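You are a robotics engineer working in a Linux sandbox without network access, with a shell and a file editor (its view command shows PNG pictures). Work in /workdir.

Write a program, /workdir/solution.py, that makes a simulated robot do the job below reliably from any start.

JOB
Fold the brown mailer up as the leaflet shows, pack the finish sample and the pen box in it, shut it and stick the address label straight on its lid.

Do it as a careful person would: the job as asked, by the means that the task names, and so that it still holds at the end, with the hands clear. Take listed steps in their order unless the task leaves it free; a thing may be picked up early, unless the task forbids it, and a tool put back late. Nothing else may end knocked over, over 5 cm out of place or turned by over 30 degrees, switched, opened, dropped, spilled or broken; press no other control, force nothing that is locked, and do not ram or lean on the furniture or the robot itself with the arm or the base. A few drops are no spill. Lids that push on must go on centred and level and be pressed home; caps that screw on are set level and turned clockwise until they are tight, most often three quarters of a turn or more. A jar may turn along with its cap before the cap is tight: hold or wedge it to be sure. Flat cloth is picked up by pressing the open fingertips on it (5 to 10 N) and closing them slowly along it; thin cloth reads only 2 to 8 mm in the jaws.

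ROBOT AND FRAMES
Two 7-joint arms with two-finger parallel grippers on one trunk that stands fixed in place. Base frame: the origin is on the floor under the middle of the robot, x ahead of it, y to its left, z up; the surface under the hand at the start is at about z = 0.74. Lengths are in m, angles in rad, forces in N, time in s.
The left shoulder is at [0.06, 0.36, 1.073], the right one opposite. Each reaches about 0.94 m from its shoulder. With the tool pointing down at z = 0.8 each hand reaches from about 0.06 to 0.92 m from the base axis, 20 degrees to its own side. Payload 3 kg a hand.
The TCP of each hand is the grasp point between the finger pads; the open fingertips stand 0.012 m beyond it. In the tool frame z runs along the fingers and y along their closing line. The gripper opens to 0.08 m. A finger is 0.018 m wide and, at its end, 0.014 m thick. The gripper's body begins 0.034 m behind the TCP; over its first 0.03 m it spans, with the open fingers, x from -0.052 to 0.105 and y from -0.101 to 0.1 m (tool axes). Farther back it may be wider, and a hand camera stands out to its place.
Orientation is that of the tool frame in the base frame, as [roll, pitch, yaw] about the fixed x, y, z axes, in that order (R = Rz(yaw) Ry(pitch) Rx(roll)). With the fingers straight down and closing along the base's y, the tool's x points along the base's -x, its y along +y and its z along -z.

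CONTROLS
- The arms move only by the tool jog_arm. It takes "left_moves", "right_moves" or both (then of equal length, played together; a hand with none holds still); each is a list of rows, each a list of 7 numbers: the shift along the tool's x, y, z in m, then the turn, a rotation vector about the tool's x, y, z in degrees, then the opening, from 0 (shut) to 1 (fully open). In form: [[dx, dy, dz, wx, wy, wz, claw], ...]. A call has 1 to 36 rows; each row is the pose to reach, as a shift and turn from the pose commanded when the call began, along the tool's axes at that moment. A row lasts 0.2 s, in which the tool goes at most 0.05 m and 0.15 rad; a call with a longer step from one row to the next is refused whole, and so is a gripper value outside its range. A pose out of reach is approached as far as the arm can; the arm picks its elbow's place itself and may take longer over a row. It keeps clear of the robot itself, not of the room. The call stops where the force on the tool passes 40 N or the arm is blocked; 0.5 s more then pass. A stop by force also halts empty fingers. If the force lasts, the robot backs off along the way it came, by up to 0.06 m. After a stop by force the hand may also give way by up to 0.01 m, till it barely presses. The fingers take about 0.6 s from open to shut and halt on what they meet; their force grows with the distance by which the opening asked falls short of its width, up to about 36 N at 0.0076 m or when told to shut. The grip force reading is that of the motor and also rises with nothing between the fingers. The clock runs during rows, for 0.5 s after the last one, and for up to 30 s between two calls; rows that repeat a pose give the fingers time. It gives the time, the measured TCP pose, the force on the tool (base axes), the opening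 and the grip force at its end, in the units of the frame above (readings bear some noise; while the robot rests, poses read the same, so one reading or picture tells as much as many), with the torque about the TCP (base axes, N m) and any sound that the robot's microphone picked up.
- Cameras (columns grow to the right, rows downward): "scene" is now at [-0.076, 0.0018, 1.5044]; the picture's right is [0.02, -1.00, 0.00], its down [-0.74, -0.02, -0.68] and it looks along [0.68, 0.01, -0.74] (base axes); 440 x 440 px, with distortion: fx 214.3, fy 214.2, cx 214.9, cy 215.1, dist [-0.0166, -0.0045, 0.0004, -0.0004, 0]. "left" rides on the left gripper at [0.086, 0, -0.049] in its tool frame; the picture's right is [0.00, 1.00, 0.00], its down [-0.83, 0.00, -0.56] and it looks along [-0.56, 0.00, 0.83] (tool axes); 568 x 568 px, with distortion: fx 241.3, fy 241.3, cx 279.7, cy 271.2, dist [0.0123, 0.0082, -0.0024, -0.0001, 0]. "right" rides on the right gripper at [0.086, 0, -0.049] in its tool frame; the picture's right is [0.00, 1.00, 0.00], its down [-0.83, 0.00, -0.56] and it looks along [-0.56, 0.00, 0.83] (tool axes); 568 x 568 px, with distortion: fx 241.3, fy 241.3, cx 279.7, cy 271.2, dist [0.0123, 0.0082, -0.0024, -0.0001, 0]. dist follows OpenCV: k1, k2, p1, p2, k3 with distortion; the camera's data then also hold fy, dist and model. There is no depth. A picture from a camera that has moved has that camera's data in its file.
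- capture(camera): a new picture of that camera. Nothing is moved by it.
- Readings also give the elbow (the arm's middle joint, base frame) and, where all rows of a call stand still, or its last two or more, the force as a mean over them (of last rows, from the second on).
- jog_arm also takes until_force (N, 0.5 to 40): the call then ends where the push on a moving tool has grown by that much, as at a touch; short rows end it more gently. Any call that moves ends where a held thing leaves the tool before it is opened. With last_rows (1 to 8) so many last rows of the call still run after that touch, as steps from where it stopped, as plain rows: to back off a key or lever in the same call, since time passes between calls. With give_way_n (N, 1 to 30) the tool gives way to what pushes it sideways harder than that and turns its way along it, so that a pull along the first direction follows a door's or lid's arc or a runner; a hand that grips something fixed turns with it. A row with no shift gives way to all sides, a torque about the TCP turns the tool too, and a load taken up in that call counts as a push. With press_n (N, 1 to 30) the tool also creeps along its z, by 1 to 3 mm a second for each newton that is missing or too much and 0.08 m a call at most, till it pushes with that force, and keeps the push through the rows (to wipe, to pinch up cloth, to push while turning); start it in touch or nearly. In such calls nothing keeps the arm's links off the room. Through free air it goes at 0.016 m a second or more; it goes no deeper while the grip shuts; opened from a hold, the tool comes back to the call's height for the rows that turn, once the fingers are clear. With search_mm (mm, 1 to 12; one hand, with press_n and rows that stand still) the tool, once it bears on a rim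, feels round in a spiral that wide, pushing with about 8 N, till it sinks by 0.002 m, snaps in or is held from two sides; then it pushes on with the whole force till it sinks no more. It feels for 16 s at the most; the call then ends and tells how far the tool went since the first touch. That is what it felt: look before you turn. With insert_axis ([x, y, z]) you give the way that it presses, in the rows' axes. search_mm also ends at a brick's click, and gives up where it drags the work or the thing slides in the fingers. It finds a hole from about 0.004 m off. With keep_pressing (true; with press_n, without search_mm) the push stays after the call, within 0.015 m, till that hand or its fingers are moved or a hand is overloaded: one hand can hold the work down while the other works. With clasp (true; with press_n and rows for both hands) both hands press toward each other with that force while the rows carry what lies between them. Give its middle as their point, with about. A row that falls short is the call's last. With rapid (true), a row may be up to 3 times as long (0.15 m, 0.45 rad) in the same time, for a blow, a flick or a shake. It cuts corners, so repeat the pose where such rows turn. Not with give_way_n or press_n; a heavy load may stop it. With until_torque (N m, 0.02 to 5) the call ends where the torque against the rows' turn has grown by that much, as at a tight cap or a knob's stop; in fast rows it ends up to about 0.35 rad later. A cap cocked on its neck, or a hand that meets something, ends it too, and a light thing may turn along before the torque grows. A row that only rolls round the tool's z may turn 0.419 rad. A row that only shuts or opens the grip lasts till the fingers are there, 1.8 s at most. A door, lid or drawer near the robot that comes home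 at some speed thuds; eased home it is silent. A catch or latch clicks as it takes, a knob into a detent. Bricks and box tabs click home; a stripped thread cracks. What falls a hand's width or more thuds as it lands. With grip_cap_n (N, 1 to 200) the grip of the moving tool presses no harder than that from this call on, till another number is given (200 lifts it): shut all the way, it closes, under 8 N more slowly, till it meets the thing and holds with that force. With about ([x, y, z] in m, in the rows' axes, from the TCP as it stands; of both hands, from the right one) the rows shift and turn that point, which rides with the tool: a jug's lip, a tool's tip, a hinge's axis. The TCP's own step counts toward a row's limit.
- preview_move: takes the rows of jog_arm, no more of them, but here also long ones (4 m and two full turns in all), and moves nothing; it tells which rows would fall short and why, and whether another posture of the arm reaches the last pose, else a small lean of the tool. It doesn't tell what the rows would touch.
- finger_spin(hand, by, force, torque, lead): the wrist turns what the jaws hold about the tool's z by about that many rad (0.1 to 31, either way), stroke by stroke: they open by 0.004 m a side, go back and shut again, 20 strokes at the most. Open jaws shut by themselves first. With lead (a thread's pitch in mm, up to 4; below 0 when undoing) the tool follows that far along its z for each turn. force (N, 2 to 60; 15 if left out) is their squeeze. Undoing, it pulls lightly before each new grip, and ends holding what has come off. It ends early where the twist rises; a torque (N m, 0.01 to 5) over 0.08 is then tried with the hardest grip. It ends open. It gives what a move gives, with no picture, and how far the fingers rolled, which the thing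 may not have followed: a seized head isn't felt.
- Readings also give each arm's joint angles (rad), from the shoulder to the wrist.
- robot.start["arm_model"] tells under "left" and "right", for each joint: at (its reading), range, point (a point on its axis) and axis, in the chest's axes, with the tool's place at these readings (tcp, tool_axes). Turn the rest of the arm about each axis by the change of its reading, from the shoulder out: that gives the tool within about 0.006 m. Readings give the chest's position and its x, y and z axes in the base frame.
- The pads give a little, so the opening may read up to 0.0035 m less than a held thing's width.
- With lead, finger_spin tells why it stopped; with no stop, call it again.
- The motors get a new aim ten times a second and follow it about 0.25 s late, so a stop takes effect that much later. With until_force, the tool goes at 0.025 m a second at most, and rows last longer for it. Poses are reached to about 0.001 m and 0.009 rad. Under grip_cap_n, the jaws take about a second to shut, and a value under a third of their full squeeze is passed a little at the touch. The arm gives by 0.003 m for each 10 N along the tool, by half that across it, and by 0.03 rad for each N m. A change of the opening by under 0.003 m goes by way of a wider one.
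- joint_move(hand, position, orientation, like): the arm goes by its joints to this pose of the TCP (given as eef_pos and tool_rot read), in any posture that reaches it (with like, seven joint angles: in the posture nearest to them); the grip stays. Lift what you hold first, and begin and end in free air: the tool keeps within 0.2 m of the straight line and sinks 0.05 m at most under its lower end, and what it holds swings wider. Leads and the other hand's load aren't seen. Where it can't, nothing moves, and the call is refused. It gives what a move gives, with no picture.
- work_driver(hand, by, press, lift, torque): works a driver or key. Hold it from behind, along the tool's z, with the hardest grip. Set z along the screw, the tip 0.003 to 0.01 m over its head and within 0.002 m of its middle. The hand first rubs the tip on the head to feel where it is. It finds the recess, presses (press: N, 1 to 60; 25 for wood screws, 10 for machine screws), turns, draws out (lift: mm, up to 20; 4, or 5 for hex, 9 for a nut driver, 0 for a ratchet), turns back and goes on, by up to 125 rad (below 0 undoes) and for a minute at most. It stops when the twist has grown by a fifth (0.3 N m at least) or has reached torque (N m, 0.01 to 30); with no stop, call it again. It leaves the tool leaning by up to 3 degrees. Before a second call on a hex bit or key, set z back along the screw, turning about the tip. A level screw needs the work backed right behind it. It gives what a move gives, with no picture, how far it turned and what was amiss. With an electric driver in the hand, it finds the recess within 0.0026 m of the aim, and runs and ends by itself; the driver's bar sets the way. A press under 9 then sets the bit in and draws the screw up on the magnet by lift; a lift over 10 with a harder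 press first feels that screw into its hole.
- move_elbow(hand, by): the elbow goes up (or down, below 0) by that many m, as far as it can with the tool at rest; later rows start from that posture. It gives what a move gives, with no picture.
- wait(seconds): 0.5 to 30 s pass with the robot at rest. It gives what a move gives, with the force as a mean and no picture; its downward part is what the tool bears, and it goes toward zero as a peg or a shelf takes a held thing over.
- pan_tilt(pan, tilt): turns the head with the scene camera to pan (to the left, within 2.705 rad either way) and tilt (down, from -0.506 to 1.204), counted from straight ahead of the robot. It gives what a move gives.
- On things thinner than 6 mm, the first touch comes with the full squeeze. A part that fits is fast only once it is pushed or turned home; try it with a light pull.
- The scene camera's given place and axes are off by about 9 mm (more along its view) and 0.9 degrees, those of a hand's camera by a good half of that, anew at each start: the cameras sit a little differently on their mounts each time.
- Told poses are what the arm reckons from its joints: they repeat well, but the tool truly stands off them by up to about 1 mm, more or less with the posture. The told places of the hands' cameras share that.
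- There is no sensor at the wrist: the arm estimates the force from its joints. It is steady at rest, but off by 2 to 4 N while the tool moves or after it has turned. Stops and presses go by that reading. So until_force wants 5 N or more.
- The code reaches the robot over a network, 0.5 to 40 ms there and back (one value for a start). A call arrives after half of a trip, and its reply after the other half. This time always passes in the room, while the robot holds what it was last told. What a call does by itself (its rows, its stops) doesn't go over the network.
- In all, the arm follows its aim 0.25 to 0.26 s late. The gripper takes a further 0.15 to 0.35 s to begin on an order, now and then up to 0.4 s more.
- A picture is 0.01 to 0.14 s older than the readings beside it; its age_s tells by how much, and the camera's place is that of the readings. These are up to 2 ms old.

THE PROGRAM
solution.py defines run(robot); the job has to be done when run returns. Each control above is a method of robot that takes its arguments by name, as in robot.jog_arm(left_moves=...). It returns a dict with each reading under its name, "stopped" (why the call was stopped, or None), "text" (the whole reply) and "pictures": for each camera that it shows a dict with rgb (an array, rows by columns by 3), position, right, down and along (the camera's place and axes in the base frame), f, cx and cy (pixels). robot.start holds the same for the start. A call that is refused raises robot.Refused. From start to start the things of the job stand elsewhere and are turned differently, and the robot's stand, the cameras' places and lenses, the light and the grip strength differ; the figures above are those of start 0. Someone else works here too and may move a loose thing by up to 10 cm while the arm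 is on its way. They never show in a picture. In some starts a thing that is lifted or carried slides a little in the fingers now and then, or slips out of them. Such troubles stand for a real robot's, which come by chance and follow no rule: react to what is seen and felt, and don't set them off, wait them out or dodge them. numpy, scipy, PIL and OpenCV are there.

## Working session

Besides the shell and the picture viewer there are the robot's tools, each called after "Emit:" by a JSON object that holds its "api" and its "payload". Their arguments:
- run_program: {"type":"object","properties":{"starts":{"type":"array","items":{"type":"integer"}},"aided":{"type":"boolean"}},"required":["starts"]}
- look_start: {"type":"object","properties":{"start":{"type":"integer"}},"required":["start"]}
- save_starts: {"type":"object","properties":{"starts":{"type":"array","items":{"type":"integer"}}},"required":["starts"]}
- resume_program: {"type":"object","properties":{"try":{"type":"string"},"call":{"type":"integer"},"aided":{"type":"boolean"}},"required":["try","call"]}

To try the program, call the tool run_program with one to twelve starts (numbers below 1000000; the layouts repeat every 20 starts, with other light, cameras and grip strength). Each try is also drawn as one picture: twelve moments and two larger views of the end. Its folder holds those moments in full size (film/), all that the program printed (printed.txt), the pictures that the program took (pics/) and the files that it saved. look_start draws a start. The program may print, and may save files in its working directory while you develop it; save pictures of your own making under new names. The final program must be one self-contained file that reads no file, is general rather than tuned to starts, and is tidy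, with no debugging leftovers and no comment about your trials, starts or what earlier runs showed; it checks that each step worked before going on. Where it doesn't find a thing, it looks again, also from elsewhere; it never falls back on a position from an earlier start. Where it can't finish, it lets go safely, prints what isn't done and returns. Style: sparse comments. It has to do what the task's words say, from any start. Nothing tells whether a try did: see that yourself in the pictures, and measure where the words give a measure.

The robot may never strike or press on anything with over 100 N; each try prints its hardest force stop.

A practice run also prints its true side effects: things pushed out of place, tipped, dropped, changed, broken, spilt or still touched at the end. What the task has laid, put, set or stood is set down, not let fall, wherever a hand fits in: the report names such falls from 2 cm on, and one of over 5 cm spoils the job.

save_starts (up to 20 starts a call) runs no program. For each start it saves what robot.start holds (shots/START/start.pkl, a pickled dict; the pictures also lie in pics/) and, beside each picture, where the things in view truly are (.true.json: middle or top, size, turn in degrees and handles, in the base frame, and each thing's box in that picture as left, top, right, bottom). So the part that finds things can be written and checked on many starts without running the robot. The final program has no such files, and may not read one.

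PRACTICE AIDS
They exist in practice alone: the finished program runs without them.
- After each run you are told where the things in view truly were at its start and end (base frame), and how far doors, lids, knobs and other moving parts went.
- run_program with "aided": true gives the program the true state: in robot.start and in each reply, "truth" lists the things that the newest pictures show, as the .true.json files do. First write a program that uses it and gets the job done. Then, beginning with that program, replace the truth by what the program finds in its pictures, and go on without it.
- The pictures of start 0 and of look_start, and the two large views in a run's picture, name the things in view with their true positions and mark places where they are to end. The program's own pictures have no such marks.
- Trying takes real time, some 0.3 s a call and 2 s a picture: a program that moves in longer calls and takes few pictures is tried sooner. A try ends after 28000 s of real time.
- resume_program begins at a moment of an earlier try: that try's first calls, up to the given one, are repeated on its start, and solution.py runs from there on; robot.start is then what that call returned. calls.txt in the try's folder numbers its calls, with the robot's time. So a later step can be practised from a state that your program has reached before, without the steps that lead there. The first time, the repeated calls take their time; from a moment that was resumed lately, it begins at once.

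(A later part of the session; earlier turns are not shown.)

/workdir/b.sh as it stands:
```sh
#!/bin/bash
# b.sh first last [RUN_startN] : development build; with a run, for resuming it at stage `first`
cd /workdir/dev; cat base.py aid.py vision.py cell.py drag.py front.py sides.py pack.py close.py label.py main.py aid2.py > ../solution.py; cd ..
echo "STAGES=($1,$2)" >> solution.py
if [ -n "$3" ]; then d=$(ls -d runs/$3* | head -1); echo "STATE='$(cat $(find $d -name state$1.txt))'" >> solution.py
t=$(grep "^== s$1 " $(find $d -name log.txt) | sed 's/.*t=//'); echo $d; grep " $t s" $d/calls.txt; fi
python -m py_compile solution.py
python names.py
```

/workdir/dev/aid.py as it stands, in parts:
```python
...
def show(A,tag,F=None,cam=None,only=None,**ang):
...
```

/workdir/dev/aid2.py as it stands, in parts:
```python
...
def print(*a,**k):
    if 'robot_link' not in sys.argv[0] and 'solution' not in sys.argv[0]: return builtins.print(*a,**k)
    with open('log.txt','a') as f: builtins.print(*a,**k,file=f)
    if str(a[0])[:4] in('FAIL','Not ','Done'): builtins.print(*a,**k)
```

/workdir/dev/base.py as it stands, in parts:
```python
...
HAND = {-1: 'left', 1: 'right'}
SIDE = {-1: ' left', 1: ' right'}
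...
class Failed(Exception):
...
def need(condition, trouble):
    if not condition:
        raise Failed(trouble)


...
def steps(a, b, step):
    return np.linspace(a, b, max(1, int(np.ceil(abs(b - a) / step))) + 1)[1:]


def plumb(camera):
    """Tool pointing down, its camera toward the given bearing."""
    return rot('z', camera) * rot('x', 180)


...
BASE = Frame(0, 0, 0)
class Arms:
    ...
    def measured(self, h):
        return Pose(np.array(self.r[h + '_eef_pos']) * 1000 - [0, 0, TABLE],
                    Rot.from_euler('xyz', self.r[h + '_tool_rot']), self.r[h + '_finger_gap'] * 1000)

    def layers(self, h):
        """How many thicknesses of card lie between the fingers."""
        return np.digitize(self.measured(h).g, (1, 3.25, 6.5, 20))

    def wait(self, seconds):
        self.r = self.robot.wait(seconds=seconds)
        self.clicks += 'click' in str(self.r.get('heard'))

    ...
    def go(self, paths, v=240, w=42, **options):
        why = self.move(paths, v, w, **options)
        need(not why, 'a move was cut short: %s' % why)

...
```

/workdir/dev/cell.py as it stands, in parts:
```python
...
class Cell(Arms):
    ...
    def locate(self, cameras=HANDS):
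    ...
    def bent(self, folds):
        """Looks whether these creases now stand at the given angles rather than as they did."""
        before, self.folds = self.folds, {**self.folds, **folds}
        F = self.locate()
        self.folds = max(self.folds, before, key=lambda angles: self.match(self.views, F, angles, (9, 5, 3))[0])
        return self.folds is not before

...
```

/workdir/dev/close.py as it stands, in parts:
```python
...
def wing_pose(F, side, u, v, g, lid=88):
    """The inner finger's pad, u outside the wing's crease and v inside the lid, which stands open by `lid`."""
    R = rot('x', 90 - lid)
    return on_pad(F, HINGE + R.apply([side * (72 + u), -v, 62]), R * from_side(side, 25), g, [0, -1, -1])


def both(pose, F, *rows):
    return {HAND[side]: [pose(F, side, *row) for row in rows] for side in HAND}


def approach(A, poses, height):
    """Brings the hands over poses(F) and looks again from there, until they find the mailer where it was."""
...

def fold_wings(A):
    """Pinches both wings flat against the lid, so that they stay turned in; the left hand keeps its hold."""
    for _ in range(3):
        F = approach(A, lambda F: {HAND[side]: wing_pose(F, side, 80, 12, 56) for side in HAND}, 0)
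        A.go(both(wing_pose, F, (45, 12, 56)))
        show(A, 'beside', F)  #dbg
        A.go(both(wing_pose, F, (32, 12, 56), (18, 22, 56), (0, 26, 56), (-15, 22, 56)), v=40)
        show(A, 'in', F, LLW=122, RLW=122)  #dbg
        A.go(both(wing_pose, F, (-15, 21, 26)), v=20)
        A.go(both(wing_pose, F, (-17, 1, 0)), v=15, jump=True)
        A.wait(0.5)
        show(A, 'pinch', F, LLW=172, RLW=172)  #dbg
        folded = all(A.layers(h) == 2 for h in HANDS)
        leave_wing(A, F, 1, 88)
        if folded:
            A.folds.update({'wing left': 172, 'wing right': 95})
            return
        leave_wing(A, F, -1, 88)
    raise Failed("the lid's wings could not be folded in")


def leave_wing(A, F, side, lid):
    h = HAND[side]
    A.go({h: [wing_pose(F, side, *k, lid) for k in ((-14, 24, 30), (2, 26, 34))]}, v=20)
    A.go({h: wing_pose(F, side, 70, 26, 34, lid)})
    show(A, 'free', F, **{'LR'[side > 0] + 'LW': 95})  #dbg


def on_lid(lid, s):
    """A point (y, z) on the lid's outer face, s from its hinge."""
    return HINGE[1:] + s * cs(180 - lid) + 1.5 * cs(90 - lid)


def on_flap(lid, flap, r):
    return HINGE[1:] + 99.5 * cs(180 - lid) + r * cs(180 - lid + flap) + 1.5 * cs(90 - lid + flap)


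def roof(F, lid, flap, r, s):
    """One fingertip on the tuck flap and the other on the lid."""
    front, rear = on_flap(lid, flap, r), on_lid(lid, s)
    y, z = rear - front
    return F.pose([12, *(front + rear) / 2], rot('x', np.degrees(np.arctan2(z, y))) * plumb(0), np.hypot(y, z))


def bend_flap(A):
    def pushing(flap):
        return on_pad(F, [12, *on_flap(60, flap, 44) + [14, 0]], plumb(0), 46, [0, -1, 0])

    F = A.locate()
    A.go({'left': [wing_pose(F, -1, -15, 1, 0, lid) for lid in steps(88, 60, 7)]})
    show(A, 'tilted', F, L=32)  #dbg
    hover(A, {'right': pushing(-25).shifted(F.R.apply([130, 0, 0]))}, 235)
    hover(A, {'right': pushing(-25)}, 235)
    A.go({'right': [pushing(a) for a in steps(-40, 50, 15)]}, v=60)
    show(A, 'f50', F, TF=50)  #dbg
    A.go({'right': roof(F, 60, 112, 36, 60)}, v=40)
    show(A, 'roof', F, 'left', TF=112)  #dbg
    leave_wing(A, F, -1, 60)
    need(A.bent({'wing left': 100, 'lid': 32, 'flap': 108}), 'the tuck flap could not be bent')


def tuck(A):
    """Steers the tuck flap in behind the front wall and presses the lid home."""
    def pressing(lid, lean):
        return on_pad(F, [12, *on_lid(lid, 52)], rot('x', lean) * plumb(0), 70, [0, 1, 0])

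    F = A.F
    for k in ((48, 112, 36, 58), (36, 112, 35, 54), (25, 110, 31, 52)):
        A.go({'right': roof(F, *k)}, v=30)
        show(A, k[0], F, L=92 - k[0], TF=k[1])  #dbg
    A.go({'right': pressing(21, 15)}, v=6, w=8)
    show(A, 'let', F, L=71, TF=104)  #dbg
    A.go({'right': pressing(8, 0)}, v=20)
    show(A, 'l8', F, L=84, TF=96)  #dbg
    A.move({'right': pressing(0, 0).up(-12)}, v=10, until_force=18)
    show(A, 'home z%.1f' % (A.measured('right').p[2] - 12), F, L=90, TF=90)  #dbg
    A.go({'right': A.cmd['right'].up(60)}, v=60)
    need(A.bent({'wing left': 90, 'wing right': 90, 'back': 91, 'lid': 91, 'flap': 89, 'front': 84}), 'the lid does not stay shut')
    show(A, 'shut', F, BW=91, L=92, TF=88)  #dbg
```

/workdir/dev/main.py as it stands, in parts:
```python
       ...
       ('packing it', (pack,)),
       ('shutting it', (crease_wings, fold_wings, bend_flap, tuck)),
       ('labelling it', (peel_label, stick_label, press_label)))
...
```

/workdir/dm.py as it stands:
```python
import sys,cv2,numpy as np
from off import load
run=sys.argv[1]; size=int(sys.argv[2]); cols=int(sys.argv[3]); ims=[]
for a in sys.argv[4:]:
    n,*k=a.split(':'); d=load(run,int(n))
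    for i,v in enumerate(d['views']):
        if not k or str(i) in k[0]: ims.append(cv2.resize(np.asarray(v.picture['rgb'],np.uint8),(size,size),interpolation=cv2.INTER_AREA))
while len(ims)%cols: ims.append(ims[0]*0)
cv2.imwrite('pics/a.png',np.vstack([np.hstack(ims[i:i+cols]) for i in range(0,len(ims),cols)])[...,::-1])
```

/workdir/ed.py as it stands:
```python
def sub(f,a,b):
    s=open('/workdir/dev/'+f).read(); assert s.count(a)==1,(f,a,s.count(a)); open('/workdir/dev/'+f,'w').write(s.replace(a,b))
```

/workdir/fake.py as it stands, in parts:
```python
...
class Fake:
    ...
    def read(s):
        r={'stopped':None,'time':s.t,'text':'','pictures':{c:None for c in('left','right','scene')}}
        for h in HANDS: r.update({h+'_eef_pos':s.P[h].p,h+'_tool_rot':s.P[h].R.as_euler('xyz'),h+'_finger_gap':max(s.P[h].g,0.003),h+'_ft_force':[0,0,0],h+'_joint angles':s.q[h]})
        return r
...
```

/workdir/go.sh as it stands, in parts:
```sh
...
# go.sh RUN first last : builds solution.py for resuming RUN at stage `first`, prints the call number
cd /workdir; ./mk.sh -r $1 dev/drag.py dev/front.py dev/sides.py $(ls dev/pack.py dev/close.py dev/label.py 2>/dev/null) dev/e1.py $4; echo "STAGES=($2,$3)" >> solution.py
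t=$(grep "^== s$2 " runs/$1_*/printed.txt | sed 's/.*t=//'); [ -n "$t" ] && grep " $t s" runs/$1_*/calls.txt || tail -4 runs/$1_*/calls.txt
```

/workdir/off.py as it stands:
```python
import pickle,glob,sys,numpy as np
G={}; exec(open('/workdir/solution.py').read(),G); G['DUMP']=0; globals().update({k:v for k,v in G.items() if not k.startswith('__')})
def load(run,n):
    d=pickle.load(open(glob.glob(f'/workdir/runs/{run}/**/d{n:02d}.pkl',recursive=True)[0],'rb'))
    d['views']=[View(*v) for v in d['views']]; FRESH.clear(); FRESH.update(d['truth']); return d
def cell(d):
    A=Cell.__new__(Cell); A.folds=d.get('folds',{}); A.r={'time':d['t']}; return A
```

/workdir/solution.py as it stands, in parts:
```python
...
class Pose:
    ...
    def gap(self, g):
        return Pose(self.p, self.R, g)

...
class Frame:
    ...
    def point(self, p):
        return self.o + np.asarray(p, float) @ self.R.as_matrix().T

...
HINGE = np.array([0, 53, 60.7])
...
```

```bash
cd /workdir && cat > /tmp/e.py <<'E'
from ed import sub
sub('close.py','''def roof(F, lid, flap, r, s):
    """One fingertip on the tuck flap and the other on the lid."""
    front, rear = on_flap(lid, flap, r), on_lid(lid, s)''','''def roof(F, lid, flap):
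    """One fingertip on the tuck flap and the other on the lid."""
    front, rear = on_flap(lid, flap, 34), on_lid(lid, 58)''')
sub('close.py',"roof(F, 60, 112, 36, 60)","roof(F, 60, 112)")
sub('close.py','''def tuck(A):
    """Steers the tuck flap in behind the front wall and presses the lid home."""
    def pressing''','''def steer_flap(A):
    """Lowers the lid by sight, the tuck flap bent far enough to pass behind the front wall."""
    lid, flap = 60, 112
    for _ in range(8):
        goal = 26 if lid == 40 and A.seen['flap'] > 108 else 40
        flap = np.clip(flap + np.clip(113 - A.seen['flap'], -3, 10), 105, 135)
        A.go({'right': [roof(A.F, angle, flap) for angle in steps(lid, goal, 10)]}, v=30)
        lid, A.folds['lid'] = goal, 89 - goal
        A.locate()
        show(A, 'steer %d %d: %.0f %.0f' % (lid, flap, A.seen['lid'], A.seen['flap']), A.F, L=92, TF=1)  #dbg
        if lid == 26 and A.seen['flap'] > 103:
            return
    raise Failed('the tuck flap does not go in')


def shut_lid(A):
    def pressing''')
sub('close.py','''    for k in ((48, 112, 36, 58), (36, 112, 35, 54), (25, 110, 31, 52)):
        A.go({'right': roof(F, *k)}, v=30)
        show(A, k[0], F, L=92 - k[0], TF=k[1])  #dbg
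''','')
sub('close.py','''    show(A, 'home z''','''    home = A.measured('right').p[2] - 12 < 62.5
    show(A, 'home z''')
sub('close.py','''    need(A.bent({'wing left': 90, 'wing right': 90, 'back': 91, 'lid': 91, 'flap': 89, 'front': 84}), 'the lid does not stay shut')''','''    shut = {'wing left': 90, 'wing right': 90, 'back': 91, 'lid': 91, 'flap': 89, 'front': 84}
    need(home and A.bent(shut), 'the lid does not stay shut')''')
sub('main.py',"bend_flap, tuck)","bend_flap, steer_flap, shut_lid)")
sub('close.py','''        A.go(both(wing_pose, F, (32, 12, 56), (18, 22, 56), (0, 26, 56), (-15, 22, 56)), v=40)
''','''        for k in ((32, 12, 56), (25, 17, 56), (18, 22, 56), (9, 24, 56), (0, 26, 56), (-15, 22, 56)):
            A.go(both(wing_pose, F, k), v=40); show(A, k, F, 'left right', LLW=1, RLW=1, L=1)
''')
E
python /tmp/e.py 2>&1 || PYTHONPATH=. python /tmp/e.py; ./b.sh 12 12 088_start36; python dm.py 088_start36 500 2 35
```

```text
runs/088_start36
269 435.6 s jog_arm
```

View /workdir/pics/a.png

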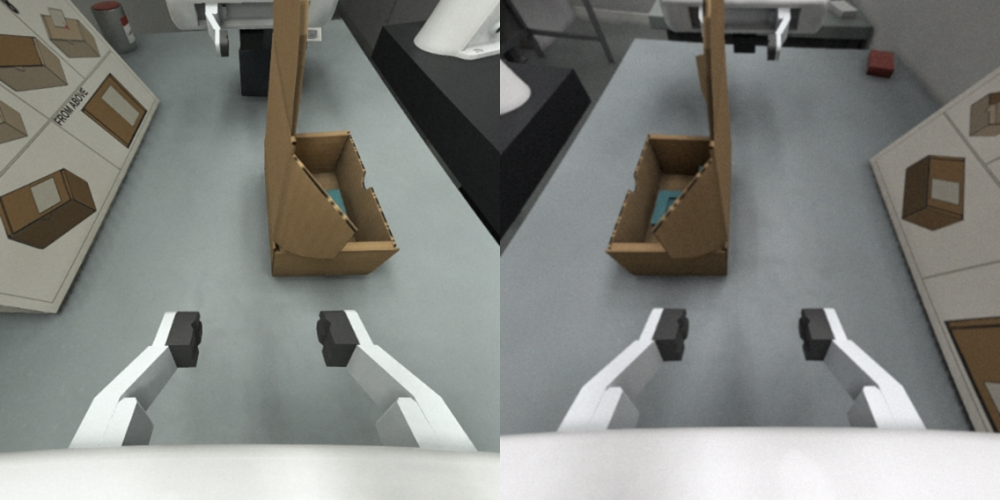

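Emit:
{"api": "resume_program", "payload": {"try": "088_start36", "call": 269, "aided": true}}

```text
start 36: the program ran to its end; ended at 474 s after 59 calls; force stops 0; side effects: parcel lid is still touched; parcel left dust is still touched; picture: runs/090_start36/film.png
truly, at the start (base frame, m): brown mailer middle [0.455, 0.114, 0.741], turned -66.0 degrees; finish sample middle [0.369, 0.372, 0.748], turned 56.0 degrees; brown mailer inside top [0.458, 0.116, 0.743], turned -66.0 degrees; pen box middle [0.522, 0.359, 0.748], turned -124.0 degrees; address label middle [0.426, -0.245, 0.815], turned -100.0 degrees; brown mailer left back ear middle [0.485, 0.24, 0.741], turned to 0.0 degrees (shut 90.0, open 0.0); brown mailer left inner wall middle [0.382, 0.276, 0.741], turned to -0.0 degrees (shut 90.0, open 0.0); brown mailer left wall top middle [0.395, 0.247, 0.741], turned to -0.0 degrees (shut 90.0, open 0.0); brown mailer left lid wing middle [0.563, 0.265, 0.741], turned to 0.0 degrees (shut 90.0, open 0.0); brown mailer left outer wall middle [0.408, 0.217, 0.741], turned to -0.0 degrees (shut 90.0, open 0.0); brown mailer right front ear middle [0.424, -0.012, 0.741], turned to -0.0 degrees (shut 90.0, open 0.0); brown mailer back wall middle [0.529, 0.147, 0.741], turned to -0.0 degrees (shut 90.0, open 0.0); brown mailer left front ear middle [0.34, 0.175, 0.741], turned to -0.0 degrees (shut 90.0, open 0.0); brown mailer lid middle [0.601, 0.18, 0.741], turned to -0.0 degrees (shut 90.0, open 0.0); brown mailer right wall top middle [0.514, -0.019, 0.741], turned to -0.0 degrees (shut 90.0, open 0.0); brown mailer right outer wall middle [0.501, 0.011, 0.741], turned to -0.0 degrees (shut 90.0, open 0.0)
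truly, at the end (base frame, m): brown mailer middle [0.455, 0.084, 0.742], turned -84.0 degrees; finish sample middle [0.46, 0.085, 0.752], turned 6.0 degrees; brown mailer inside top [0.459, 0.085, 0.743], turned -84.0 degrees; pen box middle [0.479, 0.088, 0.769], turned -84.0 degrees; address label middle [0.426, -0.245, 0.815], turned -100.0 degrees; brown mailer left lid wing middle [0.498, 0.14, 0.85], turned to 172.0 degrees (shut 90.0, open 0.0); brown mailer lid middle [0.506, 0.09, 0.85], turned to 3.3 degrees (shut 90.0, open 0.0); brown mailer tuck flap middle [0.505, 0.09, 0.926], turned to -4.6 degrees (shut 90.0, open 0.0); brown mailer left wall top middle [0.447, 0.164, 0.801], turned to 88.4 degrees (shut 90.0, open 0.0); brown mailer right lid wing middle [0.492, 0.019, 0.85], turned to 98.7 degrees (shut 90.0, open 0.0); brown mailer left back ear middle [0.476, 0.167, 0.77], turned to 89.4 degrees (shut 90.0, open 0.0); brown mailer right wall top middle [0.464, 0.005, 0.801], turned to 90.0 degrees (shut 90.0, open 0.0); brown mailer left inner wall middle [0.448, 0.16, 0.772], turned to 90.9 degrees (shut 90.0, open 0.0); brown mailer left outer wall middle [0.447, 0.168, 0.771], turned to 89.5 degrees (shut 90.0, open 0.0); brown mailer back wall middle [0.507, 0.09, 0.771], turned to 88.9 degrees (shut 90.0, open 0.0); brown mailer right outer wall middle [0.464, 0.001, 0.771], turned to 89.5 degrees (shut 90.0, open 0.0)
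truly, parts that move: brown mailer left back ear turns from 90 (shut) to 0 (open) degrees: 0 at the start, -1.2 to 172 on the way, 89.4 at the end; brown mailer left inner wall turns from 90 (shut) to 0 (open) degrees: -0 at the start, -0 to 121.9 on the way, 90.9 at the end; brown mailer left wall top turns from 90 (shut) to 0 (open) degrees: -0 at the start, -0.6 to 90.2 on the way, 88.4 at the end; brown mailer left lid wing turns from 90 (shut) to 0 (open) degrees: 0 at the start, -0.2 to 172 on the way, 172 at the end; brown mailer left outer wall turns from 90 (shut) to 0 (open) degrees: -0 at the start, -0.2 to 90.5 on the way, 89.5 at the end; brown mailer right front ear turns from 90 (shut) to 0 (open) degrees: -0 at the start, -0.2 to 172 on the way, 89.4 at the end; brown mailer back wall turns from 90 (shut) to 0 (open) degrees: -0 at the start, -4 to 96.2 on the way, 88.9 at the end; brown mailer left front ear turns from 90 (shut) to 0 (open) degrees: -0 at the start, -0 to 172 on the way, 89.4 at the end
```

```bash
cd /workdir && W=170 ./lg 090_start36 | grep -v "  fin\|  pen"
```

```text
== s12 [-0.0,-0.1,0.2,2.7,0.4,0.4,-1.0] [0.8,0.1,-0.2,2.5,0.1,0.4,-0.4] t=435.6
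loc#1 t=440 0.94 d(2.4 -1.9 0.5) err(2.8 0.5 0.6)
beside t=442 M(-3 0 1) -1/0 LBE=89 LIW=91 LLW=40 LOW=90 LWT=88 L=4 RBE=89 RIW=89 RLW=40 ROW=90 RWT=90 l(-2 2 1|55.7) r(2 -2 0|56.4)
(32, 12, 56) t=442 M(-2 0 1) -1/0 LLW=49 L=4 RLW=44 l(-1 3 2|55.7) r(2 -1 0|56.4)
(25, 17, 56) t=443 M(-2 0 2) 0/0 LLW=60 L=5 RLW=55 l(-2 3 1|55.7) r(3 -2 0|56.4)
(18, 22, 56) t=444 M(-1 -1 1) 0/0 LLW=72 L=5 RLW=67 l(-3 3 1|55.7) r(3 -2 -1|56.4)
(9, 24, 56) t=445 M(-1 -2 1) 0/0 LLW=86 L=5 RLW=83 TF=-5 l(-2 3 0|55.7) r(4 -1 0|56.4)
(0, 26, 56) t=446 M(1 -3 2) 0/0 LLW=99 L=5 RLW=105 l(-5 3 2|55.7) r(5 -2 0|56.4)
(-15, 22, 56) t=447 M(10 9 1) 3/0 LLW=112 L=4 RLW=132 l(-6 1 3|55.7) r(3 -2 0|56.5)
in t=447 M(10 9 1) 3/0 LLW=112 RLW=132 l(-6 1 3|55.7) r(3 -2 0|56.5)
pinch t=451 M(15 -2 3) 0/2 LLW=172 RLW=172 l(-7 2 1|2.2)e(-2 0 0/0) r(6 -3 2|7.1)e(2 -1 0/0)
free t=454 M(18 2 2) 2/0 RLW=94 l(-1 3 3|2.1) r(1 -2 0|33.9)
free t=457 M(18 2 1) 3/0 LLW=100 RFE=89 l(0 3 2|34.2) r(3 -2 -2|33.9)
loc#2 t=459 0.85 d(19.0 1.3 3.5) err(0.9 -0.4 0.1) LLW=40/100 RLW=40/94
loc#3 t=460 0.88 d(2.1 0.0 0.0) err(3.0 -0.4 0.1) LLW=40/100 RLW=40/94
beside t=462 M(-3 0 1) -0/0  l(0 4 2|56.2) r(3 -2 -1|55.9)
(32, 12, 56) t=462 M(-3 0 1) -0/0 LLW=100 L=4 RLW=94 l(-1 5 1|56.2) r(2 -1 -1|55.9)
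(25, 17, 56) t=464 M(-3 0 1) -0/0 LLW=100 L=4 RLW=94 l(-2 5 3|56.2) r(3 -1 0|55.9)
(18, 22, 56) t=465 M(-3 0 1) -0/0 LLW=100 L=4 RLW=94 l(-2 5 3|56.2) r(2 -1 0|55.9)
(9, 24, 56) t=466 M(-3 0 1) -0/0 LLW=100 L=4 RLW=94 l(-2 4 3|56.2) r(3 -1 0|55.9)
(0, 26, 56) t=466 M(-2 0 1) -0/0 LLW=107 L=4 RLW=100 l(0 4 4|56.2) r(3 -1 -1|55.9)
(-15, 22, 56) t=467 M(-6 7 2) -3/0 LLW=130 L=4 RLW=124 l(-3 5 1|56.3) r(3 -2 -1|55.9)
in t=467 M(-6 7 2) -3/0 LLW=130 RLW=124 l(-3 5 1|56.3) r(3 -2 -1|55.9)
pinch t=471 M(-5 -2 2) -0/1 LLW=172 RLW=172 l(-4 2 4|5.2) r(5 0 0|3.6)
free t=474 M(-1 3 2) 3/0 BW=89 RLW=99 l(-2 3 5|4.8) r(2 -1 -1|34.5)
== s13 [-0.1,0.3,0.2,2.5,1.6,1.0,0.4] [0.4,0.4,-0.1,2.3,1.7,1.1,0.4] t=474.1
```

```bash
cd /workdir && cat > /tmp/e.py <<'E'
from ed import sub
s=open('dev/close.py').read()
a=s.index('def fold_wings'); b=s.index('def leave_wing')
s=s[:a]+'''def fold_wings(A):
    """Pinches both wings flat against the lid, so that they stay turned in; the left hand keeps its hold."""
    def at(*rows):
        return {HAND[side]: [wing_pose(F, side, *row) for row in rows] for side in loose}

    loose = list(HAND)
    for _ in range(4):
        F = approach(A, lambda F: {HAND[side]: wing_pose(F, side, 80, 12, 56) for side in loose}, 0)
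        A.go(at((45, 12, 56)))
        show(A, 'beside', F)  #dbg
        A.go(at((32, 12, 56), (18, 22, 56), (0, 26, 44)), v=40)
        show(A, 'in', F, LLW=122, RLW=122)  #dbg
        A.go(at((-8, 25, 30), (-20, 18, 22)), v=15)
        show(A, 'deep', F, LLW=122, RLW=122)  #dbg
        A.go(at((-20, 1, 0)), v=15, jump=True)
        A.wait(0.5)
        show(A, 'pinch', F, LLW=172, RLW=172)  #dbg
        loose = [side for side in HAND if A.layers(HAND[side]) != 2]
        A.folds.update({'wing left': 172, 'wing right': 172})
        for side in loose or [1]:
            leave_wing(A, F, side, 88)
        if not loose:
            return
    raise Failed("the lid's wings could not be folded in")


'''+s[b:]
open('dev/close.py','w').write(s)
sub('close.py',"((-14, 24, 30), (2, 26, 34))","((-17, 24, 30), (2, 26, 34))")
sub('close.py',"""    A.go({h: wing_pose(F, side, 70, 26, 34, lid)})
""","""    A.go({h: wing_pose(F, side, 70, 26, 34, lid)})
    A.folds['wing' + SIDE[side]] = 97
""")
sub('close.py',"{'wing left': 100, 'lid': 32","{'lid': 32")
sub('close.py',"wing_pose(F, -1, -15, 1, 0, lid)","wing_pose(F, -1, -19, 1, 0, lid)")
s=open('dev/close.py').read().replace('[12, *','[16, *'); open('dev/close.py','w').write(s)
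sub('base.py',"(1, 3.25, 6.5, 20)","(1, 3.25, 7.6, 20)")
E
PYTHONPATH=. python /tmp/e.py; ./b.sh 12 15 088_start36
```

```text
runs/088_start36
269 435.6 s jog_arm
```

Emit:
{"api": "resume_program", "payload": {"try": "088_start36", "call": 269, "aided": true}}

```text
start 36: the program ran to its end; ended at 508 s after 54 calls; force stops 0; side effects: none; picture: runs/091_start36/film.png
truly, at the start (base frame, m): brown mailer middle [0.455, 0.114, 0.741], turned -66.0 degrees; finish sample middle [0.369, 0.372, 0.748], turned 56.0 degrees; brown mailer inside top [0.458, 0.116, 0.743], turned -66.0 degrees; pen box middle [0.522, 0.359, 0.748], turned -124.0 degrees; address label middle [0.426, -0.245, 0.815], turned -100.0 degrees; brown mailer left back ear middle [0.485, 0.24, 0.741], turned to 0.0 degrees (shut 90.0, open 0.0); brown mailer left inner wall middle [0.382, 0.276, 0.741], turned to -0.0 degrees (shut 90.0, open 0.0); brown mailer left wall top middle [0.395, 0.247, 0.741], turned to -0.0 degrees (shut 90.0, open 0.0); brown mailer left lid wing middle [0.563, 0.265, 0.741], turned to 0.0 degrees (shut 90.0, open 0.0); brown mailer left outer wall middle [0.408, 0.217, 0.741], turned to -0.0 degrees (shut 90.0, open 0.0); brown mailer right front ear middle [0.424, -0.012, 0.741], turned to -0.0 degrees (shut 90.0, open 0.0); brown mailer back wall middle [0.529, 0.147, 0.741], turned to -0.0 degrees (shut 90.0, open 0.0); brown mailer left front ear middle [0.34, 0.175, 0.741], turned to -0.0 degrees (shut 90.0, open 0.0); brown mailer lid middle [0.601, 0.18, 0.741], turned to -0.0 degrees (shut 90.0, open 0.0); brown mailer right wall top middle [0.514, -0.019, 0.741], turned to -0.0 degrees (shut 90.0, open 0.0); brown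 mailer right outer wall middle [0.501, 0.011, 0.741], turned to -0.0 degrees (shut 90.0, open 0.0)
truly, at the end (base frame, m): brown mailer middle [0.465, 0.089, 0.741], turned -90.0 degrees; finish sample middle [0.464, 0.089, 0.751], turned -1.0 degrees; brown mailer inside top [0.469, 0.089, 0.743], turned -90.0 degrees; pen box middle [0.481, 0.09, 0.768], turned -90.0 degrees; address label middle [0.426, -0.245, 0.815], turned -100.0 degrees; brown mailer tuck flap middle [0.416, 0.09, 0.86], turned to 57.5 degrees (shut 90.0, open 0.0); brown mailer lid middle [0.478, 0.089, 0.834], turned to 46.9 degrees (shut 90.0, open 0.0); brown mailer left lid wing middle [0.464, 0.157, 0.818], turned to 103.0 degrees (shut 90.0, open 0.0); brown mailer left wall top middle [0.465, 0.17, 0.801], turned to 87.9 degrees (shut 90.0, open 0.0); brown mailer right lid wing middle [0.463, 0.022, 0.818], turned to 102.9 degrees (shut 90.0, open 0.0); brown mailer left outer wall middle [0.465, 0.173, 0.771], turned to 89.5 degrees (shut 90.0, open 0.0); brown mailer right wall top middle [0.464, 0.009, 0.801], turned to 89.7 degrees (shut 90.0, open 0.0); brown mailer left inner wall middle [0.465, 0.166, 0.772], turned to 91.4 degrees (shut 90.0, open 0.0); brown mailer front wall middle [0.414, 0.09, 0.771], turned to 90.7 degrees (shut 90.0, open 0.0); brown mailer right outer wall middle [0.464, 0.006, 0.771], turned to 89.5 degrees (shut 90.0, open 0.0); brown mailer back wall middle [0.516, 0.089, 0.771], turned to 91.3 degrees (shut 90.0, open 0.0)
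truly, parts that move: brown mailer left back ear turns from 90 (shut) to 0 (open) degrees: 0 at the start, 0 to 89.5 on the way, 89.5 at the end; brown mailer left inner wall turns from 90 (shut) to 0 (open) degrees: -0 at the start, -0 to 91.4 on the way, 91.4 at the end; brown mailer left wall top turns from 90 (shut) to 0 (open) degrees: -0 at the start, -0 to 88.5 on the way, 87.9 at the end; brown mailer left lid wing turns from 90 (shut) to 0 (open) degrees: 0 at the start, 0 to 172 on the way, 103 at the end; brown mailer left outer wall turns from 90 (shut) to 0 (open) degrees: -0 at the start, -0 to 89.6 on the way, 89.5 at the end; brown mailer right front ear turns from 90 (shut) to 0 (open) degrees: -0 at the start, -0 to 89.5 on the way, 89.5 at the end; brown mailer back wall turns from 90 (shut) to 0 (open) degrees: -0 at the start, -0 to 91.3 on the way, 91.3 at the end; brown mailer left front ear turns from 90 (shut) to 0 (open) degrees: -0 at the start, -0 to 89.4 on the way, 89.4 at the end
FAILED the lid does not stay shut
```

```bash
cd /workdir && W=170 ./lg 091_start36 | grep -v "  fin\|  pen"
```

```text
== s12 [-0.0,-0.1,0.2,2.7,0.4,0.4,-1.0] [0.8,0.1,-0.2,2.5,0.1,0.4,-0.4] t=435.6
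loc#1 t=440 0.96 d(2.1 -1.7 0.4) err(2.5 0.7 0.5)
beside t=442 M(-3 -1 1) -0/0 LBE=89 LIW=91 LLW=40 LOW=90 LWT=88 L=4 RIW=89 RLW=40 ROW=90 RWT=90 TF=-5 l(-2 3 2|55.7) r(3 -2 0|56.4)
in t=444 M(1 -5 2) 1/0 LLW=100 RLW=105 l(-4 4 1|43.7) r(5 -3 -1|44.4)
deep t=446 M(16 3 2) 1/0 BW=88 LLW=114 RLW=151 l(-4 2 2|22.1) r(4 -2 0|25.4)
pinch t=449 M(16 -1 2) 1/0 LLW=172 RLW=172 l(-5 4 4|2.6) r(4 -4 1|7.3)
free t=452 M(13 2 2) -2/0 LLW=96 RFE=89 l(0 4 1|33.6) r(2 -2 0|6.9)
loc#2 t=454 0.77 d(15.9 3.5 -2.6) err(2.4 1.2 -0.1) TF=5/-5
loc#3 t=456 0.73 d(0.0 -0.3 -0.1) err(2.4 0.9 0.7) TF=5/-5
loc#4 t=456 0.76 d(0.0 -0.3 -0.2) err(2.4 0.9 0.7) TF=5/-5
beside t=458 M(-3 0 2) -1/0 RBE=89 l(-2 4 3|55.6) r(3 -2 0|6.9)
in t=460 M(-2 -1 2) -1/0 LLW=109 RLW=172 l(-3 5 2|43.7) r(3 -3 0|6.9)
deep t=463 M(-3 0 2) -1/0 LLW=147 RLW=172 l(-2 4 1|22.0) r(3 -1 -1|6.9)
pinch t=465 M(-2 -1 2) 0/0 LLW=172 RLW=172 l(-2 3 3|5.3) r(3 0 -1|6.9)
free t=469 M(0 2 2) 3/0 RLW=103 l(-1 5 2|5.1) r(3 0 -1|33.3)
== s13 [-0.1,0.3,0.2,2.4,1.4,1.1,0.4] [0.5,0.3,-0.1,2.4,1.8,1.0,0.4] t=468.8
loc#5 t=469 0.73 d(0.5 3.3 3.3) err(0.2 1.0 0.0) TF=4/-5
loc#6 t=469 0.71 d(1.0 -4.9 3.3) err(0.2 0.8 -0.0) TF=4/-5
tilted t=472 M(-1 5 2) 3/0 BW=91 LFE=89 L=28 l(1 3 5|5.1) r(3 0 -1|33.3)
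f50 t=482 M(-2 5 2) 3/0 TF=49 l(-1 2 0|5.0) r(-1 5 2|45.9)
roof t=484 M(-2 5 2) 2/0 TF=108 l(0 2 -1|5.0) r(0 3 4|45.0)e(0 1 2/0)
free t=488 M(-1 1 1) -0/0 LLW=103 L=26 TF=115 l(3 3 0|33.2) r(2 1 3|43.6)
loc#7 t=488 0.88 d(-1.1 0.9 0.0) err(0.1 -0.1 0.1) TF=115/115
loc#8 t=488 0.88 d(-0.0 0.1 0.0) err(0.1 0.0 0.1) TF=115/115
loc#9 t=488 0.37 d(-0.0 0.3 0.2) err(0.1 0.3 0.2) L=4/26 TF=5/115
== s14 [-0.2,0.3,0.1,2.6,1.6,1.1,-0.3] [0.7,0.5,0.1,1.9,0.1,0.9,-0.9] t=487.7
loc#10 t=491 0.88 d(-0.9 1.5 -0.4) err(0.2 0.5 -0.3)
steer 40 109: 49 115 t=491 M(0 0 1) 0/0 FW=90 L=48 TF=116 l(1 3 -1|33.2) r(0 0 6|38.8)e(-1 0 3/0)
loc#11 t=494 0.87 d(-0.2 5.6 -0.0) err(0.0 0.1 -0.4)
steer 26 108: 59 105 t=494 M(0 0 1) 0/0 L=58 TF=105 l(0 3 0|33.2) r(0 4 11|48.3)e(-1 1 5/0)
== s15 [-0.2,0.3,0.1,2.6,1.6,1.1,-0.3] [1.2,0.4,-0.3,2.2,-0.6,0.3,-0.1] t=493.5
let t=496 M(1 3 1) 0/0 L=66 TF=81 l(0 3 1|33.2) r(0 1 3|70.1)
l8 t=497 M(0 2 1) 0/0 L=79 TF=66 l(0 3 1|33.2) r(1 3 3|70.0)
STOP 499.1 stopped in row 9 (right hand): the force on the tool changed by as much as was asked; the  [] []
home z64.3 t=499 M(0 2 1) 0/0 L=86 TF=52 l(0 3 0|33.2) r(0 -1 2|69.8)
FAILED the lid does not stay shut
```

```bash
cd /workdir && cat > /tmp/e.py <<'E'
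from ed import sub
s=open('dev/close.py').read()
a=s.index('def steer_flap'); b=s.index('def shut_lid')
s=s[:a]+'''def steer_flap(A):
    """Lowers the lid by sight, the tuck flap bent far enough to pass behind the front wall."""
    lid, flap = 60, 112
    for _ in range(7):
        bent = A.seen['flap'] > (106 if lid == 24 else 109)
        if bent and lid == 24:
            return
        goal, flap = 24 if bent and lid == 40 else 40, flap if bent else min(flap + 8, 144)
        A.go({'right': [roof(A.F, angle, flap) for angle in steps(lid, goal, 10)]}, v=30, jump=True)
        A.wait(0.5)
        lid, A.folds['lid'] = goal, 88 - goal
        A.locate()
        show(A, 'steer %d %d: %.0f %.0f' % (lid, flap, A.seen['lid'], A.seen['flap']), A.F, L=92, TF=1)  #dbg
    raise Failed('the tuck flap does not go in')


'''+s[b:]
open('dev/close.py','w').write(s)
sub('close.py',"on_flap(lid, flap, 34), on_lid(lid, 58)","on_flap(lid, flap, 33), on_lid(lid, 56)")
sub('close.py',"'flap': 108}","'flap': 110}")
sub('close.py',"plumb(0), 46, [0, -1, 0])","plumb(0), roof(F, 60, 112).g, [0, -1, 0])")
E
PYTHONPATH=. python /tmp/e.py; ./b.sh 12 15 088_start36; python - <<'E'
from off import *
import builtins
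for l in (60,40,24):
  for f in (112,120,128,136,144):
    P=roof(BASE,l,f); builtins.print(l,f,P.p.round(1),round(P.g,4),P.R.as_euler('xyz',degrees=True).round(0))
E
```

```text
runs/088_start36
269 435.6 s jog_arm
60 112 [ 16.    7.1 127.5] 46.0948 [165.   0.   0.]
60 120 [ 16.    8.5 126.2] 41.848 [167.   0.   0.]
60 128 [ 16.   10.1 125.2] 37.4407 [169.   0.   0.]
60 136 [ 16.   12.  124.4] 32.9118 [171.   0.   0.]
60 144 [ 16.   14.1 123.9] 28.3125 [171.   0.   0.]
40 112 [ 16.  -13.  107.7] 46.0948 [-175.    0.    0.]
40 120 [ 16.  -11.2 107. ] 41.848 [-173.    0.    0.]
40 128 [ 16.   -9.4 106.6] 37.4407 [-171.    0.    0.]
40 136 [ 16.   -7.3 106.6] 32.9118 [-169.    0.    0.]
40 144 [ 16.   -5.2 106.8] 28.3125 [-169.    0.    0.]
24 112 [ 16.  -23.4  87.7] 46.0948 [-159.    0.    0.]
24 120 [ 16.  -21.5  87.5] 41.848 [-157.    0.    0.]
24 128 [ 16.  -19.6  87.7] 37.4407 [-155.    0.    0.]
24 136 [ 16.  -17.6  88.1] 32.9118 [-153.    0.    0.]
24 144 [ 16.  -15.6  89. ] 28.3125 [-153.    0.    0.]
```

Emit:
{"api": "resume_program", "payload": {"try": "088_start36", "call": 269}}

```text
start 36: the program ran to its end; ended at 502 s after 51 calls; force stops 0; side effects: none; picture: runs/092_start36/film.png
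truly, at the start (base frame, m): brown mailer middle [0.455, 0.114, 0.741], turned -66.0 degrees; finish sample middle [0.369, 0.372, 0.748], turned 56.0 degrees; brown mailer inside top [0.458, 0.116, 0.743], turned -66.0 degrees; pen box middle [0.522, 0.359, 0.748], turned -124.0 degrees; address label middle [0.426, -0.245, 0.815], turned -100.0 degrees; brown mailer left back ear middle [0.485, 0.24, 0.741], turned to 0.0 degrees (shut 90.0, open 0.0); brown mailer left inner wall middle [0.382, 0.276, 0.741], turned to -0.0 degrees (shut 90.0, open 0.0); brown mailer left wall top middle [0.395, 0.247, 0.741], turned to -0.0 degrees (shut 90.0, open 0.0); brown mailer left lid wing middle [0.563, 0.265, 0.741], turned to 0.0 degrees (shut 90.0, open 0.0); brown mailer left outer wall middle [0.408, 0.217, 0.741], turned to -0.0 degrees (shut 90.0, open 0.0); brown mailer right front ear middle [0.424, -0.012, 0.741], turned to -0.0 degrees (shut 90.0, open 0.0); brown mailer back wall middle [0.529, 0.147, 0.741], turned to -0.0 degrees (shut 90.0, open 0.0); brown mailer left front ear middle [0.34, 0.175, 0.741], turned to -0.0 degrees (shut 90.0, open 0.0); brown mailer lid middle [0.601, 0.18, 0.741], turned to -0.0 degrees (shut 90.0, open 0.0); brown mailer right wall top middle [0.514, -0.019, 0.741], turned to -0.0 degrees (shut 90.0, open 0.0); brown mailer right outer wall middle [0.501, 0.011, 0.741], turned to -0.0 degrees (shut 90.0, open 0.0)
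truly, at the end (base frame, m): brown mailer middle [0.483, 0.099, 0.741], turned -89.0 degrees; address label middle [0.426, -0.245, 0.815], turned -100.0 degrees; brown mailer lid middle [0.484, 0.1, 0.798], turned to 92.9 degrees (shut 90.0, open 0.0); brown mailer left wall top middle [0.48, 0.18, 0.801], turned to 87.9 degrees (shut 90.0, open 0.0); brown mailer tuck flap middle [0.434, 0.098, 0.77], turned to 86.3 degrees (shut 90.0, open 0.0); brown mailer front wall middle [0.428, 0.098, 0.77], turned to 83.5 degrees (shut 90.0, open 0.0); brown mailer right wall top middle [0.485, 0.019, 0.801], turned to 89.8 degrees (shut 90.0, open 0.0); brown mailer left outer wall middle [0.48, 0.183, 0.771], turned to 89.5 degrees (shut 90.0, open 0.0); brown mailer left front ear middle [0.448, 0.179, 0.772], turned to 89.5 degrees (shut 90.0, open 0.0); brown mailer left inner wall middle [0.481, 0.176, 0.772], turned to 91.4 degrees (shut 90.0, open 0.0); brown mailer right lid wing middle [0.487, 0.032, 0.777], turned to 103.1 degrees (shut 90.0, open 0.0); brown mailer left lid wing middle [0.483, 0.167, 0.777], turned to 103.2 degrees (shut 90.0, open 0.0); brown mailer right front ear middle [0.452, 0.019, 0.772], turned to 89.5 degrees (shut 90.0, open 0.0); brown mailer right inner wall middle [0.485, 0.023, 0.772], turned to 89.5 degrees (shut 90.0, open 0.0); brown mailer right outer wall middle [0.485, 0.016, 0.771], turned to 89.5 degrees (shut 90.0, open 0.0); brown mailer back wall middle [0.534, 0.101, 0.771], turned to 89.7 degrees (shut 90.0, open 0.0)
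truly, parts that move: brown mailer left back ear turns from 90 (shut) to 0 (open) degrees: 0 at the start, 0 to 89.5 on the way, 89.5 at the end; brown mailer left inner wall turns from 90 (shut) to 0 (open) degrees: -0 at the start, -0 to 91.4 on the way, 91.4 at the end; brown mailer left wall top turns from 90 (shut) to 0 (open) degrees: -0 at the start, -0 to 88.5 on the way, 87.9 at the end; brown mailer left lid wing turns from 90 (shut) to 0 (open) degrees: 0 at the start, 0 to 172 on the way, 103.2 at the end; brown mailer left outer wall turns from 90 (shut) to 0 (open) degrees: -0 at the start, -0 to 89.5 on the way, 89.5 at the end; brown mailer right front ear turns from 90 (shut) to 0 (open) degrees: -0 at the start, -0 to 89.5 on the way, 89.5 at the end; brown mailer back wall turns from 90 (shut) to 0 (open) degrees: -0 at the start, -0 to 91.3 on the way, 89.7 at the end; brown mailer left front ear turns from 90 (shut) to 0 (open) degrees: -0 at the start, -0 to 89.5 on the way, 89.5 at the end
```

```bash
cd /workdir && W=170 ./lg 092_start36 13 | grep -v "  fin\|  pen"; ./b.sh 14 15 088_start33
```

```text
== s13 [-0.1,0.3,0.2,2.4,1.4,1.1,0.4] [0.5,0.3,-0.1,2.4,1.8,1.0,0.4] t=467.0
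loc#4 t=467 0.74 d(0.4 3.4 3.0)
loc#5 t=467 0.74 d(0.7 -5.0 3.0)
tilted t=469  L? l(-1 4 6|5.1) r(4 -2 -1|33.3)
f50 t=479  TF? l(0 2 3|5.1) r(0 5 2|46.1)
roof t=482  TF? l(-1 1 0|5.2) r(-1 4 1|49.2)
free t=485  LLW? l(-2 3 1|33.6) r(1 0 3|46.4)
loc#6 t=485 0.89 d(-3.2 3.8 1.5)
loc#7 t=485 0.89 d(0.0 -0.0 -0.0)
loc#8 t=485 0.39 d(-0.1 0.4 0.3)
== s14 [-0.2,0.3,0.1,2.6,1.6,1.1,-0.3] [0.6,0.5,0.1,1.9,0.1,0.9,-0.9] t=485.3
STOP 487.3 stopped in row 3 (right hand): the held thing left the tool; the commanded pose is now the [] []
loc#9 t=490 0.88 d(-3.8 7.6 -0.2)
steer 40 120: 52 115 t=490  L? TF? l(-1 2 0|33.6) r(0 1 3|40.0)
loc#10 t=494 0.86 d(-3.5 12.3 -0.2)
steer 24 120: 68 110 t=494  L? TF? l(-1 2 0|33.6) r(1 2 3|45.5)
== s15 [-0.2,0.3,0.1,2.6,1.6,1.1,-0.3] [1.2,0.5,-0.4,2.2,-0.6,0.2,-0.1] t=493.8
let t=496  L? TF? l(-1 3 1|33.6) r(1 1 3|70.4)
l8 t=497  L? TF? l(-1 3 1|33.6) r(0 1 4|70.2)
home z58.8 t=499  L? TF? l(-1 3 0|33.6) r(3 -3 18|70.0)e(0 3 9/2)
loc#11 t=502 0.88 d(-0.5 0.4 0.2)
loc#12 t=502 0.89 d(0.0 0.1 -0.0)
loc#13 t=502 0.75 d(0.1 0.6 -0.1)
shut t=502  BW? L? TF? l(-1 4 0|33.6) r(1 0 -1|70.3)
== s16 [-0.2,0.3,0.1,2.6,1.6,1.1,-0.3] [0.7,0.4,0.1,2.1,-0.1,0.6,-0.7] t=501.7
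runs/088_start33
311 516.7 s jog_arm
312 516.7 s capture
```

```bash
cd /workdir && cat >> solution.py <<'E'
FINE[:]=['L','TF']
def HOOK(A):
    def s(t): show(A,t+' cmd%.2f grip%.1f'%(A.cmd['right'].g,A.r['right_finger_force']),A.F)
    s('0'); A.wait(1); s('w'); A.wait(3); s('w3')
    P=A.cmd['right']; g=P.g
    A.go({'right':[P]*5}); s('still')
    A.go({'right':[P.gap(g-5)]*5},jump=True); s('tight'); A.wait(1); s('w')
    P=A.cmd['right']
    H=A.F.point(HINGE)
    for a in range(5,36,5):
        R=Rot.from_rotvec(A.F.R.apply([a,0,0]),degrees=True)
        A.go({'right':Pose(H+R.apply(P.p-H),R*P.R,P.g)},v=30,jump=True); s('a%d'%a)
    A.wait(2); s('w')
    raise Failed('x')
E
```

```text
(no output)
```

Emit:
{"api": "resume_program", "payload": {"try": "088_start33", "call": 312, "aided": true}}

```text
start 33: the program ran to its end; ended at 543 s after 21 calls; force stops 0; side effects: none; picture: runs/093_start33/film.png
truly, at the start (base frame, m): brown mailer middle [0.499, -0.042, 0.741], turned 70.0 degrees; finish sample middle [0.448, 0.384, 0.748], turned -58.0 degrees; brown mailer inside top [0.495, -0.041, 0.743], turned 70.0 degrees; pen box middle [0.436, 0.179, 0.748], turned 136.0 degrees; address label middle [0.538, -0.314, 0.815], turned -120.0 degrees; label feeder middle [0.576, -0.336, 0.777], turned -120.0 degrees; brown mailer left front ear middle [0.539, -0.165, 0.741], turned to -0.0 degrees (shut 90.0, open 0.0); leaflet middle [0.825, -0.091, 0.873], turned -91.0 degrees; brown mailer front wall middle [0.575, -0.069, 0.741], turned to 0.0 degrees (shut 90.0, open 0.0); brown mailer left wall top middle [0.45, -0.179, 0.741], turned to -0.0 degrees (shut 90.0, open 0.0); brown mailer left inner wall middle [0.439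, -0.209, 0.741], turned to -0.0 degrees (shut 90.0, open 0.0); brown mailer left outer wall middle [0.461, -0.148, 0.741], turned to -0.0 degrees (shut 90.0, open 0.0); brown mailer right inner wall middle [0.559, 0.125, 0.741], turned to -0.0 degrees (shut 90.0, open 0.0); brown mailer right wall top middle [0.548, 0.095, 0.741], turned to -0.0 degrees (shut 90.0, open 0.0); brown mailer right outer wall middle [0.537, 0.064, 0.741], turned to -0.0 degrees (shut 90.0, open 0.0); brown mailer right front ear middle [0.609, 0.027, 0.741], turned to -0.0 degrees (shut 90.0, open 0.0)
truly, at the end (base frame, m): brown mailer middle [0.501, 0.101, 0.741], turned -90.0 degrees; finish sample middle [0.503, 0.099, 0.751], turned 1.0 degrees; pen box middle [0.519, 0.101, 0.768], turned -89.0 degrees; address label middle [0.538, -0.314, 0.815], turned -120.0 degrees; brown mailer tuck flap middle [0.456, 0.101, 0.865], turned to 60.6 degrees (shut 90.0, open 0.0); brown mailer lid middle [0.516, 0.101, 0.836], turned to 43.2 degrees (shut 90.0, open 0.0); brown mailer right lid wing middle [0.501, 0.031, 0.821], turned to 94.6 degrees (shut 90.0, open 0.0); brown mailer left lid wing middle [0.501, 0.168, 0.822], turned to 103.2 degrees (shut 90.0, open 0.0); brown mailer front wall middle [0.449, 0.101, 0.771], turned to 89.7 degrees (shut 90.0, open 0.0); brown mailer right wall top middle [0.502, 0.021, 0.801], turned to 89.8 degrees (shut 90.0, open 0.0); brown mailer left wall top middle [0.5, 0.181, 0.801], turned to 87.7 degrees (shut 90.0, open 0.0); brown mailer right front ear middle [0.472, 0.021, 0.77], turned to 90.0 degrees (shut 90.0, open 0.0); brown mailer right outer wall middle [0.502, 0.018, 0.771], turned to 89.5 degrees (shut 90.0, open 0.0); brown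 mailer left inner wall middle [0.5, 0.177, 0.772], turned to 91.6 degrees (shut 90.0, open 0.0); brown mailer left outer wall middle [0.5, 0.185, 0.771], turned to 89.5 degrees (shut 90.0, open 0.0); brown mailer back wall middle [0.552, 0.101, 0.771], turned to 91.3 degrees (shut 90.0, open 0.0)
truly, parts that move: brown mailer left front ear turns from 90 (shut) to 0 (open) degrees: -0 at the start, -0 to -0 on the way, -0 at the end; brown mailer front wall turns from 90 (shut) to 0 (open) degrees: 0 at the start, 0 to 89.7 on the way, 89.7 at the end; brown mailer left wall top turns from 90 (shut) to 0 (open) degrees: -0 at the start, -0 to 87.7 on the way, 87.7 at the end; brown mailer left inner wall turns from 90 (shut) to 0 (open) degrees: -0 at the start, -0 to 91.6 on the way, 91.6 at the end; brown mailer left outer wall turns from 90 (shut) to 0 (open) degrees: -0 at the start, -0 to 89.5 on the way, 89.5 at the end; brown mailer right inner wall turns from 90 (shut) to 0 (open) degrees: -0 at the start, -0 to 89.5 on the way, 89.5 at the end; brown mailer right wall top turns from 90 (shut) to 0 (open) degrees: -0 at the start, -0 to 89.9 on the way, 89.8 at the end; brown mailer right outer wall turns from 90 (shut) to 0 (open) degrees: -0 at the start, -0 to 89.5 on the way, 89.5 at the end
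FAILED x
```

```bash
cd /workdir && W=170 ./lg 093_start33 | grep -v "  fin\|  pen"
```

```text
0 cmd44.80 grip2.5 t=517 M(0 1 1) 0/0 BW=91 FW=90 LIW=92 LLW=103 LOW=90 LWT=88 RIW=89 RLW=95 RWT=90 [32.6 101.1] l(1 1 -1|34.0) r(0 0 6|46.0)
w cmd44.80 grip2.2 t=518 M(0 1 1) 0/0  [32.7 101.1] l(1 1 -2|34.0) r(-2 0 5|46.0)
w3 cmd44.80 grip2.7 t=522 M(0 1 1) 0/0  [32.7 101.1] l(1 0 -1|34.0) r(-2 0 5|46.0)
still cmd44.80 grip2.9 t=523 M(0 1 1) 0/0  [32.7 101.1] l(1 0 -1|34.0) r(-2 0 5|46.0)
tight cmd39.80 grip1.4 t=526 M(0 3 1) -1/0  [31.7 95.9] l(1 0 -1|34.0) r(-2 0 4|54.0)
w cmd39.80 grip2.6 t=527 M(0 3 1) -1/0  [34.4 104.2] l(1 0 -1|34.0) r(-2 0 5|41.0)
a5 cmd39.80 grip2.6 t=528 M(0 3 1) -1/0  [39.6 104.3] l(1 0 -1|34.0) r(-1 1 4|41.0)
a10 cmd39.80 grip2.9 t=529 M(0 3 1) -1/0  [44.8 103.6] l(1 0 -1|34.0) r(-2 1 3|40.8)
a15 cmd39.80 grip2.8 t=530 M(1 4 1) -1/0 RFE=90 [50.4 102.3] l(1 0 -1|34.0) r(-3 1 4|40.8)
a20 cmd39.80 grip2.9 t=531 M(1 5 1) -1/0 ROW=90 [56.3 99.6] l(1 1 -1|34.0) r(-1 1 3|40.8)
a25 cmd39.80 grip3.4 t=532 M(1 7 1) -2/0  [62.0 96.0] l(1 1 -1|34.0) r(-2 1 3|40.8)
a30 cmd39.80 grip1.7 t=533 M(2 12 1) -2/0  [67.7 86.1] l(1 1 -1|34.0) r(-2 1 4|40.5)
a35 cmd39.80 grip0.5 t=534 M(3 14 1) -2/0  [73.2 80.0] l(0 1 -1|34.0) r(-2 1 3|40.0)
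w cmd39.80 grip0.6 t=536 M(2 15 1) -2/0  [73.3 78.4] l(0 1 0|34.0) r(-3 0 3|40.0)
FAILED x
STOP 536.8 stopped in row 1 (right hand): the held thing left the tool; the commanded pose is now the [] []
```

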